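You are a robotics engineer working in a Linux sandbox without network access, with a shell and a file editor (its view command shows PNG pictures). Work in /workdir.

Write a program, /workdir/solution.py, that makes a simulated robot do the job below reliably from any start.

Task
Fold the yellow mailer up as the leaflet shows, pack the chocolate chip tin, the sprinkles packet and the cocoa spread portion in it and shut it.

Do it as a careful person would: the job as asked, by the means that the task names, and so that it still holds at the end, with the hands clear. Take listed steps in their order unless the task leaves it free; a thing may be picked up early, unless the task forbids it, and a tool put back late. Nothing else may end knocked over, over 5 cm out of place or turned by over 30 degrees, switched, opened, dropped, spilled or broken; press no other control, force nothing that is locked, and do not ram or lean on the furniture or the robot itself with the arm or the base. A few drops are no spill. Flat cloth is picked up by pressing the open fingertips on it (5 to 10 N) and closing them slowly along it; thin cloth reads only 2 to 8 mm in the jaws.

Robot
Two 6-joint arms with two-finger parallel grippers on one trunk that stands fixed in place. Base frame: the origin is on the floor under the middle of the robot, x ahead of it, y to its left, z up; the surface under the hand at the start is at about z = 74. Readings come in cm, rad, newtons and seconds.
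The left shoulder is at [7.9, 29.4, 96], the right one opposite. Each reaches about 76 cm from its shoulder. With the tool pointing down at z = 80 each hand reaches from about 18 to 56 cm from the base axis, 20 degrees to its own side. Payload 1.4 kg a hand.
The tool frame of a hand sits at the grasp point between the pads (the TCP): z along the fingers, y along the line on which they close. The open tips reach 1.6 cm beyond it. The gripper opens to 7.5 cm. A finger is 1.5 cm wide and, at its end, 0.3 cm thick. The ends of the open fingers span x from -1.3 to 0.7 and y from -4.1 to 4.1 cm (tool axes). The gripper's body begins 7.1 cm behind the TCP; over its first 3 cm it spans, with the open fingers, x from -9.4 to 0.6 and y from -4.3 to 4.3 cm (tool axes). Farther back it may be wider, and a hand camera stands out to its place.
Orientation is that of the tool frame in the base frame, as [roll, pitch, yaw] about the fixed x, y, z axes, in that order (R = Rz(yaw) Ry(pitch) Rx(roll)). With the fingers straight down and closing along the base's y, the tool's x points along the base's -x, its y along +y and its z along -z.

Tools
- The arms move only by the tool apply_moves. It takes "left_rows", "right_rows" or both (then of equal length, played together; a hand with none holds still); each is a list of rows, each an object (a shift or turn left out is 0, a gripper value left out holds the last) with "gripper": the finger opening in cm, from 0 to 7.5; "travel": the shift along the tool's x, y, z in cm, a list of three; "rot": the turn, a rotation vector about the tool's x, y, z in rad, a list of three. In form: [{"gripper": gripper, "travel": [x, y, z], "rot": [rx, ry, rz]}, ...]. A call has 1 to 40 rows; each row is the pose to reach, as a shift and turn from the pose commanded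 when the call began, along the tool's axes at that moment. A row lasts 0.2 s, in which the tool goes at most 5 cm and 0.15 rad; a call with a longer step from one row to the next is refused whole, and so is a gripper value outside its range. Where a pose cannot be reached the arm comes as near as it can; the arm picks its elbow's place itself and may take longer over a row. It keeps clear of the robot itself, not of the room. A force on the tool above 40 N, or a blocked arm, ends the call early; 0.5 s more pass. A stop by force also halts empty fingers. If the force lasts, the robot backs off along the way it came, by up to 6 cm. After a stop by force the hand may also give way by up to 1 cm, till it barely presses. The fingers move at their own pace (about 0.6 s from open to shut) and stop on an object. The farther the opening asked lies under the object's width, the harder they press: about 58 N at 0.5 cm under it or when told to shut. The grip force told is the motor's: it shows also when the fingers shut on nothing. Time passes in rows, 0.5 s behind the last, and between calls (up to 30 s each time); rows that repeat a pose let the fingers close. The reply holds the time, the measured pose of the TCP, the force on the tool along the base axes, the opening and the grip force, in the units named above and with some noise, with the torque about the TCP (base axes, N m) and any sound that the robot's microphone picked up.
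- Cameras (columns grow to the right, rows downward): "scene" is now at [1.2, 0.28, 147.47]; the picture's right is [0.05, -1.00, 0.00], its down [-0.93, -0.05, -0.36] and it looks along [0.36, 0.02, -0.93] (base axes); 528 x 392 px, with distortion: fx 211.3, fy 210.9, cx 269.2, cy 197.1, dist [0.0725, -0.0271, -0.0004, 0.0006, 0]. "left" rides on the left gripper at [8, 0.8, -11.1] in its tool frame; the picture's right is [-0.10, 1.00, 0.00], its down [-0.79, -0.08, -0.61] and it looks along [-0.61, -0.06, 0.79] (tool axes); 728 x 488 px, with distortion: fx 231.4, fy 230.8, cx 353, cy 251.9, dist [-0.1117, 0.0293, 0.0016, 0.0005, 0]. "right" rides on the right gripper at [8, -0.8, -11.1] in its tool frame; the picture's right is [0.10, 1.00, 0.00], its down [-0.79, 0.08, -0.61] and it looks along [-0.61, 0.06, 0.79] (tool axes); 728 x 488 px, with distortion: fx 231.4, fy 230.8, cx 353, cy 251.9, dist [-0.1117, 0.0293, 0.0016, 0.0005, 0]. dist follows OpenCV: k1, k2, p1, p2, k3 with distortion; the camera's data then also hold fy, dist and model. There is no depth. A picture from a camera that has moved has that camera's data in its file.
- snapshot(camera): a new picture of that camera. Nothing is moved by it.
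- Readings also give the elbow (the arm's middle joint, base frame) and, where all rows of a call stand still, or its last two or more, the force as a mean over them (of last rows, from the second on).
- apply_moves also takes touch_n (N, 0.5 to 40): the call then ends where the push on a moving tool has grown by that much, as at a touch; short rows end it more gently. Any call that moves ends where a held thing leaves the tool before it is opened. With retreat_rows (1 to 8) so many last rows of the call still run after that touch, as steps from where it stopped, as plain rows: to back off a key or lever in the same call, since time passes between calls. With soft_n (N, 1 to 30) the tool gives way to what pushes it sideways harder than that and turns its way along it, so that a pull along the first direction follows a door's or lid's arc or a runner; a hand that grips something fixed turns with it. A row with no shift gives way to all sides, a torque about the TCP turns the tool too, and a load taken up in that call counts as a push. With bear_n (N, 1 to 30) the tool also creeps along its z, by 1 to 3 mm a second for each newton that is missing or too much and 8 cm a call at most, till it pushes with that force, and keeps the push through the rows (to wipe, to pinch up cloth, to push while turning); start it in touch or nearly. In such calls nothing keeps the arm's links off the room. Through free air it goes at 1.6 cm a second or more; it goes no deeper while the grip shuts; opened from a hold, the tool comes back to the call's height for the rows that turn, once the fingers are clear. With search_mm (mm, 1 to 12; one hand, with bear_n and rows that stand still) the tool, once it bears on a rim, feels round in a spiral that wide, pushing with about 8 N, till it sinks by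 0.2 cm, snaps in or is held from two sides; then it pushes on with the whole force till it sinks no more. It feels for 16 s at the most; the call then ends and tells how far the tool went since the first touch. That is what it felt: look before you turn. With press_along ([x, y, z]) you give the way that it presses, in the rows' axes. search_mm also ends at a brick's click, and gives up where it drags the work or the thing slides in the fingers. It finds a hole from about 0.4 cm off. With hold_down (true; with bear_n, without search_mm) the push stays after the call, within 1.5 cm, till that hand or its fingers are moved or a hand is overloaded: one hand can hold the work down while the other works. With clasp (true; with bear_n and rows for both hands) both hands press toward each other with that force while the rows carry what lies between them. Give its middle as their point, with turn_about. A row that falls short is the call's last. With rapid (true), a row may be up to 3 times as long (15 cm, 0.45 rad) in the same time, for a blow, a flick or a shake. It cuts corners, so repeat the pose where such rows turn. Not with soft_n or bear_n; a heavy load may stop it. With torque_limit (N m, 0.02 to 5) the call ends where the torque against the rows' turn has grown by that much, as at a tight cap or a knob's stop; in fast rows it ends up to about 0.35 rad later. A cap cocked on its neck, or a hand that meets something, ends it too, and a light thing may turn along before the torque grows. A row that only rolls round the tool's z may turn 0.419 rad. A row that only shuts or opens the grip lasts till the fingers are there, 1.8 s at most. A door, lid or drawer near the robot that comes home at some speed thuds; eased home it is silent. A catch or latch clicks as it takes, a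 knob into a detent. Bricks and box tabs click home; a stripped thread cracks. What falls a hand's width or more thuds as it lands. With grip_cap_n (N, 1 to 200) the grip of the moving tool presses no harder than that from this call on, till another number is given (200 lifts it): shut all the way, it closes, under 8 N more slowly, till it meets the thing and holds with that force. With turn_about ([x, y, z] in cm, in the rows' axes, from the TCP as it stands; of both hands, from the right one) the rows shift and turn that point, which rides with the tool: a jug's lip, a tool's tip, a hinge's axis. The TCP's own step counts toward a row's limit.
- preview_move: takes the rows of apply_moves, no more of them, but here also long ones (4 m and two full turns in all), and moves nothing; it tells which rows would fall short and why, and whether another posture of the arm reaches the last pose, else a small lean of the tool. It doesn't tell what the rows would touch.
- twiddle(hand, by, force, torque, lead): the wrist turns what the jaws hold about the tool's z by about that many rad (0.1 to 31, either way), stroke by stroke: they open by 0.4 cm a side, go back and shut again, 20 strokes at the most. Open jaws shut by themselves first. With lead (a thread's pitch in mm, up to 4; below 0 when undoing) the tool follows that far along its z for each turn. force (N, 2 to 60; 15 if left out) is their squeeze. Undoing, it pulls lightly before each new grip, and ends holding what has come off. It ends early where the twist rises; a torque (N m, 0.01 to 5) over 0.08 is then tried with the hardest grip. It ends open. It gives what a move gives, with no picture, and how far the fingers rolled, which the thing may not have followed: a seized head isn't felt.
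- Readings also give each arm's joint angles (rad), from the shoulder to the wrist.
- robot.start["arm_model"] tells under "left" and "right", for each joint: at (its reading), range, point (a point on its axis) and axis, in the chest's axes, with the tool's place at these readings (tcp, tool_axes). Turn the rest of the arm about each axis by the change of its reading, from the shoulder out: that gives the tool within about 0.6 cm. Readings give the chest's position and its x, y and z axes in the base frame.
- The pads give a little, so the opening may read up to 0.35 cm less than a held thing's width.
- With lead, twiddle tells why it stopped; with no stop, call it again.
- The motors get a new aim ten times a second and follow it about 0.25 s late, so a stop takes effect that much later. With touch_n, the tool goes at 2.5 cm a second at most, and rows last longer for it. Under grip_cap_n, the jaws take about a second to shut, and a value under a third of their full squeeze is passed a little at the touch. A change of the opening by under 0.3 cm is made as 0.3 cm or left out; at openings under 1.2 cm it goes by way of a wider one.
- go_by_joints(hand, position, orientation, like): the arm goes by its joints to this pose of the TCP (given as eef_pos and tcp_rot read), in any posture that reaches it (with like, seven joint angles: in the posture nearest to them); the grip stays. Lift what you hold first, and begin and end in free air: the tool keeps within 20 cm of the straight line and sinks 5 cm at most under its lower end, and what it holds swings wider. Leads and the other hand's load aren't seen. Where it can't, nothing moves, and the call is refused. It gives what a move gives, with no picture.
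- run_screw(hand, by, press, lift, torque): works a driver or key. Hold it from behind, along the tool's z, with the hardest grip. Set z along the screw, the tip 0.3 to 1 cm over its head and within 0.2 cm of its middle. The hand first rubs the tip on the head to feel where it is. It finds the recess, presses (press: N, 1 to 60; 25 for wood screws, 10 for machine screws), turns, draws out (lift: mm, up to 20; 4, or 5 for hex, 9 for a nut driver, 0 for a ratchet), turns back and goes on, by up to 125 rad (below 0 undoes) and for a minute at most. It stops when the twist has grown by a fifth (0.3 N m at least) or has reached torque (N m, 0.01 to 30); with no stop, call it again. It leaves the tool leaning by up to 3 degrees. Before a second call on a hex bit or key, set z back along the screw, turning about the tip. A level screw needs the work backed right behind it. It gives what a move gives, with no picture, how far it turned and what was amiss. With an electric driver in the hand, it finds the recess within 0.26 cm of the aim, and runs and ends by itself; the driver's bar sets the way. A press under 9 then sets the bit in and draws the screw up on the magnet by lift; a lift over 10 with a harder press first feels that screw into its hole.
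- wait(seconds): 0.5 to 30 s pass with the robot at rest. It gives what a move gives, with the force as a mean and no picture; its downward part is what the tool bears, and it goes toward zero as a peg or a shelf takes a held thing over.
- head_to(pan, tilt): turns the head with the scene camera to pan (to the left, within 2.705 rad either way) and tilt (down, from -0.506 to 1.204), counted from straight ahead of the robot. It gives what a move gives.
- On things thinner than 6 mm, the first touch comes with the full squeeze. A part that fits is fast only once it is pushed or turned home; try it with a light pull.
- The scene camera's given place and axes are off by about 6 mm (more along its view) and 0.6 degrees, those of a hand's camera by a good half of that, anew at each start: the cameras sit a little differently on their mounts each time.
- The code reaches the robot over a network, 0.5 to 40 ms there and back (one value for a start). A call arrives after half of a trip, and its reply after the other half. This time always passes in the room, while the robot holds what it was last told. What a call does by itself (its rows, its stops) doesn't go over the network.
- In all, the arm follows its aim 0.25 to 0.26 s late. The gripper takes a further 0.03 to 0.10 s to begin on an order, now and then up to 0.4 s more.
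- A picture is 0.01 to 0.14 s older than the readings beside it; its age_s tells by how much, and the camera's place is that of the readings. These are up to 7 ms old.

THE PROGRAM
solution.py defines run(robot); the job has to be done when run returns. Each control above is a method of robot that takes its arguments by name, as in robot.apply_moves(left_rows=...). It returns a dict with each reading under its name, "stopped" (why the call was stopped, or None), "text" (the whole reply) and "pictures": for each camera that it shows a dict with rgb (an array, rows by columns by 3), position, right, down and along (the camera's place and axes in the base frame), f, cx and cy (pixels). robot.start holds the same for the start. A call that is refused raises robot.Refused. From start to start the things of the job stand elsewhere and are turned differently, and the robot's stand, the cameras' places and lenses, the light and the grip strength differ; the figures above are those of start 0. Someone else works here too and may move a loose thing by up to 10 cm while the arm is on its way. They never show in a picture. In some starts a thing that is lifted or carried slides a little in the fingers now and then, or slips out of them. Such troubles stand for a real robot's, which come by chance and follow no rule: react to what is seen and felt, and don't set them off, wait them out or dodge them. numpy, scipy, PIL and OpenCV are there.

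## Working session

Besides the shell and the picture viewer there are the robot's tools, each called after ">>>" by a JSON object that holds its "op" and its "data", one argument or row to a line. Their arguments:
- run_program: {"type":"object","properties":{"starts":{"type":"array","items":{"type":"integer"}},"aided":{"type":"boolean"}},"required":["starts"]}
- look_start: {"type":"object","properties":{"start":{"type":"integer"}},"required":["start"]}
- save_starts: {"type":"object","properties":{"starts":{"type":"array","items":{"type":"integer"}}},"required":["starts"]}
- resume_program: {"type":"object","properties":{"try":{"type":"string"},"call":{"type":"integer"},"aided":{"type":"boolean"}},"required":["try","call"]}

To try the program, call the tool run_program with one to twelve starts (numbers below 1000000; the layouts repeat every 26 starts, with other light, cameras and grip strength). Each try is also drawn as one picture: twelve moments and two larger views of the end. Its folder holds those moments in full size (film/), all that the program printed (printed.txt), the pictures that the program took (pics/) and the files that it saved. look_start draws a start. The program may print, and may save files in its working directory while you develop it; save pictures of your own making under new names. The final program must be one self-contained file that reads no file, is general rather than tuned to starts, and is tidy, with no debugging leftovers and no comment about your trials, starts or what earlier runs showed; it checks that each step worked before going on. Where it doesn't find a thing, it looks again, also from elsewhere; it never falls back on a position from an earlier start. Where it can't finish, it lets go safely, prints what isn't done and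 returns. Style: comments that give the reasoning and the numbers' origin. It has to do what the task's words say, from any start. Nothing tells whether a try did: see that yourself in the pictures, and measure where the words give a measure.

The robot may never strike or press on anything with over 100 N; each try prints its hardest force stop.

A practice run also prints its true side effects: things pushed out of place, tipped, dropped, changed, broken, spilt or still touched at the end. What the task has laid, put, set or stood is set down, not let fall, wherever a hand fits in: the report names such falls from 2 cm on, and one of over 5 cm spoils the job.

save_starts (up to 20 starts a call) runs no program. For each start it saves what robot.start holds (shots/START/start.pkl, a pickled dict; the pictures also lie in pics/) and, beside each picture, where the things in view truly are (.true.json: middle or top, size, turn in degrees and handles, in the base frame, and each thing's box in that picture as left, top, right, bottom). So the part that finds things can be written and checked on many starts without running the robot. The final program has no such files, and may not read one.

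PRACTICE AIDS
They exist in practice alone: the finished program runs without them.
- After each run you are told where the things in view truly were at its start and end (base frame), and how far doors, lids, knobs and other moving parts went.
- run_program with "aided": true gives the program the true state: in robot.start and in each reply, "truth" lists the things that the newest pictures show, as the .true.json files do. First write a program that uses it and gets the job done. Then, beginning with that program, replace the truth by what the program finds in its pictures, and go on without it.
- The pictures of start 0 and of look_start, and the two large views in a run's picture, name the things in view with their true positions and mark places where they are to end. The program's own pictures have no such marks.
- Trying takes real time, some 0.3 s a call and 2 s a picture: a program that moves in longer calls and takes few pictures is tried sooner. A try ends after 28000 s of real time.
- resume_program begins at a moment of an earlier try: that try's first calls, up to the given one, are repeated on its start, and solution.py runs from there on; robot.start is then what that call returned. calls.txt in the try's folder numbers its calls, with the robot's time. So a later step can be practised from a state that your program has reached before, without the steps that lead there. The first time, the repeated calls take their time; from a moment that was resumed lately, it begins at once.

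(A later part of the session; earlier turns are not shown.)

```bash
cd /workdir && wc -l src/*.py dev/*.py && cat src/a_geometry.py
```

```text
   243 src/a_geometry.py
   328 src/b_vision.py
   251 src/c_motion.py
   366 src/e_job.py
    46 dev/body.py
    13 dev/e10.py
    19 dev/e11.py
    16 dev/e2.py
    24 dev/e3.py
    18 dev/e4.py
    19 dev/e5.py
    30 dev/e6.py
    34 dev/e7.py
    20 dev/e8.py
    21 dev/e9.py
    16 dev/guard_an.py
    70 dev/harness.py
    35 dev/kin.py
    90 dev/lib.py
    19 dev/mont.py
     6 dev/off.py
    45 dev/sim.py
     9 dev/t1.py
    21 dev/t10.py
    18 dev/t11.py
    20 dev/t12.py
    11 dev/t13.py
    27 dev/t14.py
    15 dev/t15.py
    12 dev/t16.py
    13 dev/t2.py
    16 dev/t3.py
     8 dev/t4.py
    11 dev/t5.py
    15 dev/t6.py
    48 dev/t7.py
    36 dev/t8.py
    15 dev/t9.py
    12 dev/vis.py
    21 dev/x1.py
    48 dev/x10.py
    35 dev/x11.py
    15 dev/x12.py
     6 dev/x13.py
    21 dev/x2.py
    19 dev/x3.py
     8 dev/x4.py
    18 dev/x5.py
    20 dev/x6.py
    12 dev/x7.py
     9 dev/x8.py
    15 dev/x9.py
  2283 total
import cmath
import math

import cv2
import numpy as np
from scipy.ndimage import map_coordinates
from scipy.spatial.transform import Rotation

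# Units are cm, N and degrees; joint angles and rotation vectors are in rad.
TABLE = 74.0
HANDS = ('left', 'right')
EX, EY, EZ = np.eye(3)


class Failed(Exception):
    """A step could not be made to work."""


def vec(*values):
    return np.array(values, float)


def unit(v):
    return v / (np.linalg.norm(v, axis=-1, keepdims=True) + 1e-12)


def rotv(w):
    angle = np.sqrt(w[0] * w[0] + w[1] * w[1] + w[2] * w[2])
    if angle < 1e-12:
        return np.eye(3)
    x, y, z = np.asarray(w) / angle
    k = np.array([[0, -z, y], [z, 0, -x], [-y, x, 0]])
    return np.eye(3) + np.sin(angle) * k + (1 - np.cos(angle)) * k @ k


def logr(rot):
    return Rotation.from_matrix(rot).as_rotvec()


def turn(axis, degrees):
    return rotv(np.radians(degrees) * np.asarray(axis))


def wrap(degrees):
    return (degrees + 180.0) % 360.0 - 180.0


def sind(degrees):
    return np.sin(np.radians(degrees))


def cosd(degrees):
    return np.cos(np.radians(degrees))


def heading(degrees):
    return vec(cosd(degrees), sind(degrees), 0)


def bearing(v):
    return np.degrees(np.arctan2(v[1], v[0]))


class Kinematics:
    """One arm, as robot.start['arm_model'] gives it."""
    JOINTS = [0, 1, 3, 4, 5, 6]     # the third of the seven readings never moves

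    def __init__(self, start, hand):
        model = start['arm_model'][hand]
        origin, axes = np.array(start['chest position']), np.array(start['chest axes'])
        self.zero = np.array(model['at'])[self.JOINTS]
        self.limits = np.array(model['range'])[self.JOINTS]
        self.points = np.array(model['point'])[self.JOINTS] @ axes + origin
        self.axes = unit(np.array(model['axis'])[self.JOINTS] @ axes)
        self.tcp = np.array(model['tcp']) @ axes + origin
        self.tool = Rotation.from_matrix((np.array(model['tool_axes']) @ axes).T).as_matrix()
        # For the closed-form solution: joints 2 to 4 swing in one upright plane, in which points are
        # complex numbers, and the last two axes cross in the wrist.
        up = self.axes[0] * np.sign(self.axes[0][2])
        self.plane = np.array([unit(np.cross(self.axes[1], up)), self.axes[1], up])
        wrist = self.points[5] + self.axes[5] * ((self.points[4] - self.points[5]) @ self.axes[5])
        self.wrist_in_tool = (wrist - self.tcp) @ self.tool
        self.knots = [complex(*(self.plane @ (p - self.points[0]))[::2])
                      for p in (*self.points[1:4], wrist)]
        self.hand = self.plane @ self.tool
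        self.fifth = self.plane @ self.axes[4]

    def chain(self, q):
        """TCP, tool axes, and each joint's point and axis."""
        rot, shift, points, axes = np.eye(3), np.zeros(3), [], []
        for point, axis, angle in zip(self.points, self.axes, q - self.zero):
            points.append(rot @ point + shift)
            axes.append(rot @ axis)
            step = rotv(axis * angle)
            shift = shift + rot @ (point - step @ point)
            rot = rot @ step
        return rot @ self.tcp + shift, rot @ self.tool, np.array(points), np.array(axes)

    def pose(self, q):
        return self.chain(q)[:2]

    def jacobian(self, q):
        p, rot, points, axes = self.chain(q)
        return p, rot, np.vstack([np.cross(axes, p - points).T, axes.T])

    def solve(self, p, rot):
        """Joint angles for a pose, and the room left to the nearest limit (below 0: out of reach)."""
        x, y, z = self.plane @ (p + rot @ self.wrist_in_tool - self.points[0])
        swing = math.atan2(y, x)
        hand = rotv((0, 0, -swing)) @ self.plane @ rot
        pitch = complex(*hand[::2, 2]) / complex(*self.hand[::2, 2])
        pitch /= abs(pitch) + 1e-12
        shoulder, elbow, cuff, wrist = self.knots
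        upper, fore = elbow - shoulder, cuff - elbow
        span = complex(math.hypot(x, y), z) + (cuff - wrist) * pitch - shoulder
        cos = (abs(span) ** 2 - abs(upper) ** 2 - abs(fore) ** 2) / (2 * abs(upper) * abs(fore))
        bend = cmath.rect(1, -math.acos(min(1, max(-1, cos)))) / (fore / upper) * abs(fore / upper)
        lift = cmath.phase(span / (upper + fore * bend))
        fifth = complex(*self.fifth[::2]) * pitch
        across, before = hand[0] * fifth.real + hand[2] * fifth.imag, self.fifth @ self.hand
        q = self.zero + (
            swing * np.sign(self.axes[0][2]), -lift, -cmath.phase(bend),
            lift + cmath.phase(bend) - cmath.phase(pitch),
            (math.asin(min(1, max(-1, hand[1, 2]))) - math.asin(self.hand[1, 2]))
            * np.sign(np.cross(self.fifth, self.hand[:, 2])[1]),
            (math.atan2(before[1], before[0]) - math.atan2(across[1], across[0]))
            * np.sign(self.axes[5] @ self.tool[:, 2]))
        middle = self.limits.mean(1)
        q = (q - middle + np.pi) % (2 * np.pi) - np.pi + middle
        return q, min((q - self.limits[:, 0]).min(), (self.limits[:, 1] - q).min(), 3 * (0.95 - cos))


# ---------------------------------------------------------------- the mailer
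# The blank, measured in rectified hand-camera pictures. Its frame lies in the middle of the floor
# panel: u runs along the length, v toward the lid. Paired panels are keyed by (name, sign of u).
CARD = 0.15
HALF_LENGTH, HALF_DEPTH, HEIGHT = 9.57, 5.6, 6.0


def lay_out_blank():
    """For each panel: its parent, a point of its crease, the way it sticks out, its outline."""
    def both(half):
        return half + [(-u, v) for u, v in half[::-1]]

    panels = {
        'floor': (None, (0, 0), (0, 1), both([(9.57, -5.6), (9.57, 5.6)])),
        'front': ('floor', (0, -5.6), (0, -1), both([(9.35, -11.5), (9.35, -5.6)])),
        'back': ('floor', (0, 5.6), (0, 1), both([(9.35, 5.6), (9.35, 11.6)])),
        'lid': ('back', (0, 11.6), (0, 1), both([(8.75, 11.6), (8.75, 22.57)])),
        'flap': ('lid', (0, 22.57), (0, 1),
                 both([(8.17, 22.57), (8.17, 26.2), (7.6, 27.5), (6.3, 28.08)])),
    }
    ear = [(9.35, 5.8), (13.9, 5.8), (14.3, 6.2), (14.3, 9.83), (11.93, 11.23), (9.35, 11.42)]
    wing = [(8.75, 11.75), (10, 12.05), (11, 12.67), (12, 13.67), (13, 15), (13.77, 16.4),
            (13.77, 20.27), (8.75, 22)]
    for s in (1, -1):
        for name, parent, outline in (
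                ('front ear', 'front', [(u, -v) for u, v in ear]),
                ('back ear', 'back', ear),
                ('wing', 'lid', wing),
                ('outer', 'floor', [(9.57, -5.63), (15.6, -5.63), (15.6, 5.63), (9.57, 5.63)]),
                ('rim', ('outer', s), [(15.6, -5.33), (16.05, -5.33), (16.05, 5.33), (15.6, 5.33)]),
                ('inner', ('rim', s),
                 [(16.05, -5.33), (21.8, -5.08), (21.8, 5.08), (16.05, 5.33)])):
            panels[name, s] = (parent, (s * outline[0][0], 0), (s, 0),
                               [(s * u, v) for u, v in outline])
    return panels


class Panel:
    def __init__(self, parent, crease, out, outline):
        self.parent = parent
        self.crease, self.out = vec(*crease, 0), vec(*out, 0)
        self.axis = np.cross(self.out, EZ)      # a positive angle folds the panel up
        corners = np.c_[np.array(outline, float), np.zeros(len(outline))]
        if np.cross(corners[1] - corners[0], corners[2] - corners[1])[2] < 0:
            corners = corners[::-1]
        self.corners = corners
        self.sides = np.roll(corners, -1, 0) - corners
        self.normals = unit(np.cross(self.sides, EZ))
        self.offsets = (self.normals * corners).sum(1)


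PANELS = {name: Panel(*spec) for name, spec in lay_out_blank().items()}
HINGES = list(PANELS)[1:]


def lineage(name):
    """The hinges that move a panel."""
    return [] if name == 'floor' else lineage(PANELS[name].parent) + [name]


class Mailer:
    """The blank at a place, with its creases at given angles."""

    def __init__(self, centre, axes, angles):
        self.centre, self.axes, self.angles = centre, axes, angles
        self.yaw = bearing(axes[:, 0])
        self.frames = {'floor': (centre, axes)}
        for name in HINGES:
            panel = PANELS[name]
            origin, rot = self.frames[panel.parent]
            folded = rot @ turn(panel.axis, angles[name])
            self.frames[name] = (origin + (rot - folded) @ panel.crease, folded)

    def at(self, u, v, z=0.0):
        return self.centre + self.axes @ vec(u, v, z)

    def on(self, name, points):
        """Where points of a panel, given as they lie in the flat blank, now are."""
        origin, rot = self.frames[name]
        return origin + np.asarray(points, float) @ rot.T

    def outline(self, name):
        return self.on(name, PANELS[name].corners)

    def bent(self, angles):
        return Mailer(self.centre, self.axes, {**self.angles, **angles})

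    def moved(self, centre, yaw):
        return Mailer(vec(centre[0], centre[1], self.centre[2]), turn(EZ, yaw), self.angles)

    def distance(self, points):
        """From each point to the nearest panel."""
        nearest = np.full(len(points), np.inf)
        for name, panel in PANELS.items():
            origin, rot = self.frames[name]
            local = (points - origin) @ rot
            beside = np.maximum((local @ panel.normals.T - panel.offsets).max(1), 0)
            nearest = np.minimum(nearest, np.hypot(beside, local[:, 2]))
        return nearest

    def trace(self, eye, targets):
        """The first panel (-1: none) on the ray to each target, and its depth (the target's is 1)."""
        first, depth = np.full(len(targets), -1), np.full(len(targets), np.inf)
        for i, (name, panel) in enumerate(PANELS.items()):
            origin, rot = self.frames[name]
            start, rays = (eye - origin) @ rot, (targets - eye) @ rot
            t = -start[2] / np.where(abs(rays[:, 2]) < 1e-9, 1e-9, rays[:, 2])
            inside = ((start + t[:, None] * rays) @ panel.normals.T <= panel.offsets).all(1)
            hit = inside & (t > 0) & (t < depth)
            first[hit], depth[hit] = i, t[hit]
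        return first, depth
```

```bash
cd /workdir && cat src/b_vision.py
```

```text
# ---------------------------------------------------------------- pictures
class View:
    """A picture with its lens and the best guess of the camera's pose."""

    def __init__(self, camera, picture, joints=None):
        self.camera, self.joints, self.rgb = camera, joints, picture['rgb']
        self.told = (np.array(picture['position'], float),
                     np.array([picture['right'], picture['down'], picture['along']]).T)
        self.eye, self.axes = self.told
        self.focal = vec(picture['f'], picture.get('fy', picture['f']))
        self.middle = vec(picture['cx'], picture['cy'])
        self.dist = np.array(picture.get('dist', [0] * 5), float)
        self.size = self.rgb.shape[1::-1]
        smooth = cv2.GaussianBlur(self.rgb.astype(np.float32), (0, 0), 0.7)
        red, green, blue = smooth.transpose(2, 0, 1)
        self.light = smooth.max(2)
        # The card reads 0.6 to 0.9 in any light, the wooden top 0.15 to 0.35, grey things 0.
        self.yellow = (np.minimum(red, 1.15 * green) - blue) / (red + 10)

    def project(self, points):
        local = (np.asarray(points, float) - self.eye) @ self.axes
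        xy = local[..., :2] / np.maximum(local[..., 2:], 0.05)
        x, y = xy[..., 0], xy[..., 1]
        k1, k2, p1, p2, k3 = self.dist
        r = np.minimum(x * x + y * y, 4.5)      # the lens model holds only inside the picture
        radial = 1 + k1 * r + k2 * r * r + k3 * r ** 3
        bent = np.stack([x * radial + 2 * p1 * x * y + p2 * (r + 2 * x * x),
                         y * radial + p1 * (r + 2 * y * y) + 2 * p2 * x * y], -1)
        return bent * self.focal + self.middle

    def sees(self, points, border=2):
        pixels = self.project(points)
        ahead = (points - self.eye) @ self.axes[:, 2] > 3
        return ahead & ((pixels >= border) & (pixels < np.array(self.size) - border)).all(-1)

    @staticmethod
    def read(image, pixels):
        return map_coordinates(image, [pixels[..., 1], pixels[..., 0]], order=1, cval=0.0)

    def from_above(self, image, xs, ys, z=TABLE):
        """The picture laid out on a level plane, rows along x; and where it is in view."""
        grid = np.stack(np.meshgrid(xs, ys, [z], indexing='ij'), -1)[:, :, 0]
        pixels = self.project(grid).astype(np.float32)
        return cv2.remap(image, pixels[..., 0], pixels[..., 1], cv2.INTER_LINEAR), self.sees(grid)


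def sample_edges():
    """Points every 0.5 cm along the panels' edges, as (panel, point, direction)."""
    owners, points, ways = [], [], []
    for i, (name, panel) in enumerate(PANELS.items()):
        for corner, side in zip(panel.corners, panel.sides):
            length = np.linalg.norm(side)
            if length < 1:
                continue
            for t in np.linspace(0.3, length - 0.3, int(2 * length)) / length:
                point = corner + t * side
                if name == 'front' and abs(point[0]) < 1.5 and point[1] < -11:
                    continue        # the thumb notch
                owners.append(i)
                points.append(point)
                ways.append(side / length)
    return np.array(owners), np.array(points), np.array(ways)


EDGE_OWNER, EDGE_POINT, EDGE_WAY = sample_edges()
MOVES = np.array([[hinge in lineage(name) for hinge in HINGES] for name in PANELS])
DARK = 75       # brightness under which a pixel is taken for a gripper, which may hide anything


class Tracker:
    """One Kalman filter over the mailer's pose, its crease angles, and the errors of the cameras
    and arms. Fitting the mailer's edges in a hand picture thus also tells where that hand truly is.
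    """
    POSE, ANGLES, HEAD = slice(0, 6), slice(6, 22), slice(22, 28)
    SIZE = 76
    # Links give way under load, in rad per N m (fitted to pictures of a pressing hand).
    FLEX = vec(0.65, 0.65, 0.65, 5.7, 5.7, 5.7) / 1000
    MIDDLE = vec(40, 0, TABLE)

    def __init__(self, start):
        self.kin = {hand: Kinematics(start, hand) for hand in HANDS}
        self.x, spread = np.zeros(self.SIZE), np.zeros(self.SIZE)
        self.x[2] = TABLE + CARD / 2
        spread[self.POSE], spread[self.ANGLES] = [3, 3, 0.03, 0.002, 0.002, 0.1], 0.002
        spread[self.HEAD] = [0.6, 0.6, 1.0] + [0.01] * 3
        self.parts, self.lens, self.last_joints = {}, {}, {}
        for hand, first in zip(HANDS, (28, 52)):
            # Joint zeros, the arm's foot, the camera's mount, and the rest, which varies with posture.
            part = {key: slice(first + 6 * i, first + 6 * i + 6)
                    for i, key in enumerate(('joints', 'foot', 'mount', 'local'))}
            spread[part['joints']] = np.radians([1, 1, 1.5, 2.5, 2, 2.5])
            spread[part['foot']] = [0.8] * 3 + [0.01] * 3
            spread[part['mount']] = [0.3] * 3 + [0.006] * 3
            spread[part['local']] = [0.15] * 3 + [0.005] * 3
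            self.parts[hand] = part
            p = np.array(start[hand + '_eef_pos'])
            rot = Rotation.from_euler('xyz', start[hand + '_tcp_rot']).as_matrix()
            eye, axes = View(hand, start['pictures'][hand]).told
            self.lens[hand] = ((eye - p) @ rot, rot.T @ axes)
        self.spread = spread
        self.cov = np.diag(spread ** 2)
        # The fingertips are known to be only some millimetres off over the table.
        for hand, side in zip(HANDS, (1, -1)):
            kin = self.kin[hand]
            q, _ = kin.solve(vec(42, 10 * side, 80), np.diag([-1.0, 1, -1]))
            self.update(self.tool(hand, q)[2][:3], kin.pose(q)[0] - self.tool(hand, q)[0], 0.4)

    def update(self, jac, error, sigma):
        gain = self.cov @ jac.T @ np.linalg.inv(jac @ self.cov @ jac.T + sigma ** 2 * np.eye(len(jac)))
        self.x = self.x + gain @ error
        self.cov = self.cov - gain @ jac @ self.cov

    def assume(self, index, value, sigma):
        self.x[index] = value
        self.cov[index, :] = self.cov[:, index] = 0
        self.cov[index, index] = sigma ** 2

    def expect_pose(self, centre, yaw, shift, swing):
        for index, value, sigma in ((0, centre[0], shift), (1, centre[1], shift),
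                                    (5, np.radians(yaw), np.radians(swing))):
            self.assume(index, value, sigma)

    def expect_angle(self, name, angle, sigma):
        self.assume(6 + HINGES.index(name), np.radians(angle), np.radians(sigma))

    def loosen(self, shift, swing, bend=0.0):
        """The mailer has been touched and may have moved by about this much."""
        self.cov[[0, 1, 5], [0, 1, 5]] += vec(shift, shift, np.radians(swing)) ** 2
        self.cov[range(6, 22), range(6, 22)] += np.radians(bend) ** 2

    def doubt(self, name):
        index = 6 + HINGES.index(name)
        return np.degrees(np.sqrt(self.cov[index, index]))

    def mailer(self):
        x = self.x
        return Mailer(x[:3].copy(), rotv(vec(x[3], x[4], 0)) @ rotv(vec(0, 0, x[5])),
                      dict(zip(HINGES, np.degrees(x[self.ANGLES]))))

    def sag(self, hand, q, force):
        """How far the links bend under the gripper's weight (10 N) and its push on the world."""
        p, rot, points, axes = self.kin[hand].chain(q)
        moments = np.cross(p - 8 * rot[:, 2] - points, -10 * EZ) - np.cross(p - points, force)
        return self.FLEX * (moments * axes).sum(1) / 100

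    def tool(self, hand, q, force=np.zeros(3)):
        """The true TCP and tool axes at these readings, and how they shift and turn with the state."""
        part = self.parts[hand]
        foot, local = self.x[part['foot']], self.x[part['local']]
        p, rot, jac = self.kin[hand].jacobian(q + self.x[part['joints']] + self.sag(hand, q, force))
        twist = np.zeros((6, self.SIZE))
        twist[:, part['joints']] = jac
        twist[:, part['foot']] = twist[:, part['local']] = np.eye(6)
        twist[:3, part['foot'].start + 3:part['foot'].stop] = np.cross(np.eye(3), p - self.MIDDLE).T
        return (p + foot[:3] + np.cross(foot[3:], p - self.MIDDLE) + local[:3],
                rotv(foot[3:] + local[3:]) @ rot, twist)

    def joints_for(self, hand, p, rot, force=np.zeros(3)):
        """The readings at which the tool truly has this pose, and the room to the joints' limits."""
        part = self.parts[hand]
        foot, local = self.x[part['foot']], self.x[part['local']]
        q, room = self.kin[hand].solve(p - foot[:3] - np.cross(foot[3:], p - self.MIDDLE) - local[:3],
                                       rotv(-foot[3:] - local[3:]) @ rot)
        return q - self.x[part['joints']] - self.sag(hand, q, force), room

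    def place(self, view):
        """Give a view its best pose; returns how that shifts and turns with the state."""
        if view.camera == 'scene':
            eye, axes = view.told
            error, twist = self.x[self.HEAD], np.zeros((6, self.SIZE))
            view.eye, view.axes = eye + axes @ error[:3], axes @ rotv(error[3:])
            twist[:, self.HEAD] = np.kron(np.eye(2), axes)
            return twist
        p, rot, twist = self.tool(view.camera, *view.joints)
        (eye, axes), mount = self.lens[view.camera], self.parts[view.camera]['mount']
        view.eye = p + rot @ (eye + self.x[mount][:3])
        view.axes = rot @ rotv(self.x[mount][3:]) @ axes
        twist[:3] += np.cross(twist[3:].T, view.eye - p).T
        twist[:, mount] = np.kron(np.eye(2), rot)
        return twist

    def new_posture(self, hand, q):
        """The posture's own error is forgotten over about a radian of joint travel."""
        keep = np.exp(-np.linalg.norm(q - self.last_joints.get(hand, q)))
        self.last_joints[hand], part = q, self.parts[hand]['local']
        self.x[part] *= keep
        self.cov[part, :] *= keep
        self.cov[:, part] *= keep
        self.cov[part, part] += np.diag((1 - keep ** 2) * self.spread[part] ** 2)

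    def find_fingertips(self, view, opening):
        """The fingertips ride with the camera, so their place in the picture shows its mount."""
        hand, found = view.camera, 0
        for side in (1, -1):
            twist = self.place(view)
            p, rot, tool_twist = self.tool(hand, *view.joints)
            tip = p + rot @ vec(0.6, side * (opening / 2 + 0.2), 1.6)
            pixel = view.project(tip)
            x, y = np.round(pixel).astype(int) - 18
            patch = cv2.resize(view.light[y:y + 36, x:x + 36], None, fx=4, fy=4)
            bright, dark = np.median(patch[:16]), np.percentile(patch[100:], 10)
            _, labels = cv2.connectedComponents((patch < (bright + dark) / 2).astype(np.uint8))
            rows, columns = np.nonzero(labels == np.bincount(labels[-1])[1:].argmax() + 1
                                       if labels[-1].any() else labels < 0)
            if bright < dark + 70 or not len(rows) or not 8 < rows.min() < 120:
                continue
            if np.ptp(columns[rows < rows.min() + 16]) > 44:
                continue        # something dark lies right behind the tip
            seen = vec(columns[rows < rows.min() + 8].mean() + 0.5, rows.min()) / 4 - 0.5 + (x, y)
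            slope = (view.project(tip + 0.01 * np.eye(3)) - pixel).T / 0.01
            motion = (tool_twist[:3] + np.cross(tool_twist[3:].T, tip - p).T
                      - twist[:3] - np.cross(twist[3:].T, tip - view.eye).T)
            self.update(slope @ motion, seen - pixel, 0.7)
            found += 1
        return found == 2

    def edge_errors(self, view, mailer, cov, widest):
        """How far the picture's card edges lie from the model's, in pixels across the edge."""
        twist = self.place(view)
        rots = np.array([mailer.frames[name][1] for name in PANELS])[EDGE_OWNER]
        origins = np.array([mailer.frames[name][0] for name in PANELS])[EDGE_OWNER]
        points = origins + np.einsum('nij,nj->ni', rots, EDGE_POINT)
        keep = np.nonzero(view.sees(points))[0]
        points, rots, owner = points[keep], rots[keep], EDGE_OWNER[keep]
        ways = np.einsum('nij,nj->ni', rots, EDGE_WAY[keep])
        across = unit(np.cross(ways, points - view.eye))
        across *= np.sign((across * np.cross(ways, rots[:, :, 2])).sum(1))[:, None]
        pixel_size = np.linalg.norm(points - view.eye, axis=1) / view.focal[0]
        step = across * pixel_size[:, None]
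        inside, _ = mailer.trace(view.eye, points - 1.5 * step)
        outside = np.maximum(mailer.trace(view.eye, points + 1.5 * step)[0],
                             mailer.trace(view.eye, points + 4 * step)[0])
        keep = (inside == owner) & (outside < 0)
        points, rots, owner, ways, step, pixel_size = (
            a[keep] for a in (points, rots, owner, ways, step, pixel_size))

        pixels = view.project(points)
        slope = np.stack([view.project(points + 0.01 * e) - pixels for e in np.eye(3)], -1) / 0.01
        along = np.einsum('nij,nj->ni', slope, ways)
        normal = unit(along[:, ::-1] * [-1, 1])
        normal *= np.sign(np.einsum('ni,nij,nj->n', normal, slope, step))[:, None]
        pull = np.einsum('ni,nij->nj', normal, slope)
        jac = -np.c_[pull, np.cross(points - view.eye, pull)] @ twist
        jac[:, self.POSE] = np.c_[pull, np.cross(points - mailer.centre, pull)]
        for i, name in enumerate(HINGES):
            panel = PANELS[name]
            lever = np.cross(points - mailer.on(name, panel.crease), pull)
            jac[:, 6 + i] = MOVES[owner, i] * (lever @ (mailer.frames[name][1] @ panel.axis))

        reach = np.clip(2.5 * np.sqrt(((jac @ cov) * jac).sum(1)) + 2, 3, widest)
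        offsets = np.arange(-widest - 2, widest + 2.1, 0.5)
        line = pixels[:, None] + offsets[:, None] * normal[:, None]
        yellow, light = view.read(view.yellow, line), view.read(view.light, line)
        drop = yellow[:, :-4] - yellow[:, 4:]
        lit = light[:, 8:] > DARK
        drop = drop[:, 2:-2] * (lit & (yellow[:, :-8] > 0.45) & (yellow[:, 8:] < 0.5))
        offsets = offsets[4:-4]
        score = drop * np.exp(-(offsets / reach[:, None]) ** 2) * (abs(offsets) <= reach[:, None])
        best, each = np.clip(score.argmax(1), 1, len(offsets) - 2), np.arange(len(points))
        before, peak, after = (drop[each, best + k] for k in (-1, 0, 1))
        error = offsets[best] + 0.5 * np.clip(
            0.5 * (before - after) / np.minimum(before - 2 * peak + after, -1e-6), -1, 1)
        error -= CARD / 2 * abs((pull * rots[:, :, 2]).sum(1))
        good = (peak > 0.1) & (score.max(1) > 0)
        # Half a pixel of noise and half a millimetre of model error.
        sigma = np.hypot(0.5, 0.05 / pixel_size)
        return jac[good], error[good], sigma[good], reach[good], owner[good]

    def fit(self, views):
        """Fit the state to the card's edges, searching ever closer to them."""
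        prior, knowledge, cov = self.x.copy(), np.linalg.inv(self.cov), self.cov
        for share, widest in ((1, 36), (0.4, 24), (0.15, 16), (0.05, 10), (0.01, 6), (0, 4), (0, 4)):
            mailer = self.mailer()
            found = [self.edge_errors(view, mailer, share * self.cov + cov * (share < 1), widest)
                     for view in views]
            jac, error, sigma, reach, owner = (np.concatenate(a) for a in zip(*found))
            step, scale = np.zeros(self.SIZE), np.maximum(sigma, reach / 4)
            for _ in range(8):
                # Neighbouring points err alike, so about five count as one.
                weight = 0.2 / (scale ** 2 + (error - jac @ step) ** 2)
                info = knowledge + (jac.T * weight) @ jac
                step = np.linalg.solve(info, jac.T @ (weight * error) + knowledge @ (prior - self.x))
            self.x, cov = self.x + step, np.linalg.inv(info)
        self.cov = (cov + cov.T) / 2
        for view in views:
            self.place(view)
        return int((abs(error - jac @ step) < 2 * scale).sum())


def card_evidence(view):
    """+1 where the picture is yellow, -1 where it is something else, 0 where it is dark."""
    return np.clip((view.yellow - 0.45) * 10, -1.0 * (view.light > DARK), 1)


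def search_flat_blank(view):
    """Centre, yaw and match (1: all yellow) of the flat blank, by trying every place and turn."""
    cell = 0.5
    xs, ys = np.arange(-10, 115, cell), np.arange(-75, 75, cell)
    evidence, seen = view.from_above(card_evidence(view).astype(np.float32), xs, ys)
    evidence, half, best = evidence * seen, int(30 / cell), (-1, None, None)
    for yaw in range(-180, 180, 4):
        shape = np.zeros((2 * half + 1, 2 * half + 1), np.float32)
        for panel in PANELS.values():
            corners = (panel.corners @ turn(EZ, yaw).T)[:, 1::-1] / cell + half
            cv2.fillConvexPoly(shape, np.round(corners * 16).astype(np.int32), 1, shift=4)
        match = cv2.matchTemplate(evidence, shape, cv2.TM_CCORR) / shape.sum()
        i, j = np.unravel_index(match.argmax(), match.shape)
        if match[i, j] > best[0]:
            best = (match[i, j], vec(xs[i + half], ys[j + half]), yaw)
    return best


def find_table_edge(view):
    """The near edge as (x at y = 0, slope): the line where dim floor gives way to bright wood."""
    xs, ys = np.arange(15, 52, 0.2), np.arange(-40, 40.1, 1.0)
    colour, seen = view.from_above(view.rgb.astype(np.float32), xs, ys)
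    light, warm = colour.max(2), colour[..., 0] - colour[..., 2]
    rise = np.clip(light[6:] - light[:-6], 0, 120) * (warm[6:] > 12) * (warm[6:] < 110) * seen[:-6]
    rise = cv2.blur(rise.astype(np.float32), (1, 3))
    best = (0, None, None)
    for slope in np.arange(-0.15, 0.151, 0.005):
        rows = np.arange(len(rise))[:, None] + slope * ys / 0.2
        score = map_coordinates(rise, [rows, np.indices(rows.shape)[1]], order=1).mean(1)
        if score.max() > best[0]:
            best = (score.max(), xs[score.argmax() + 3], slope)
    return best[1:] if best[0] > 20 else None
```

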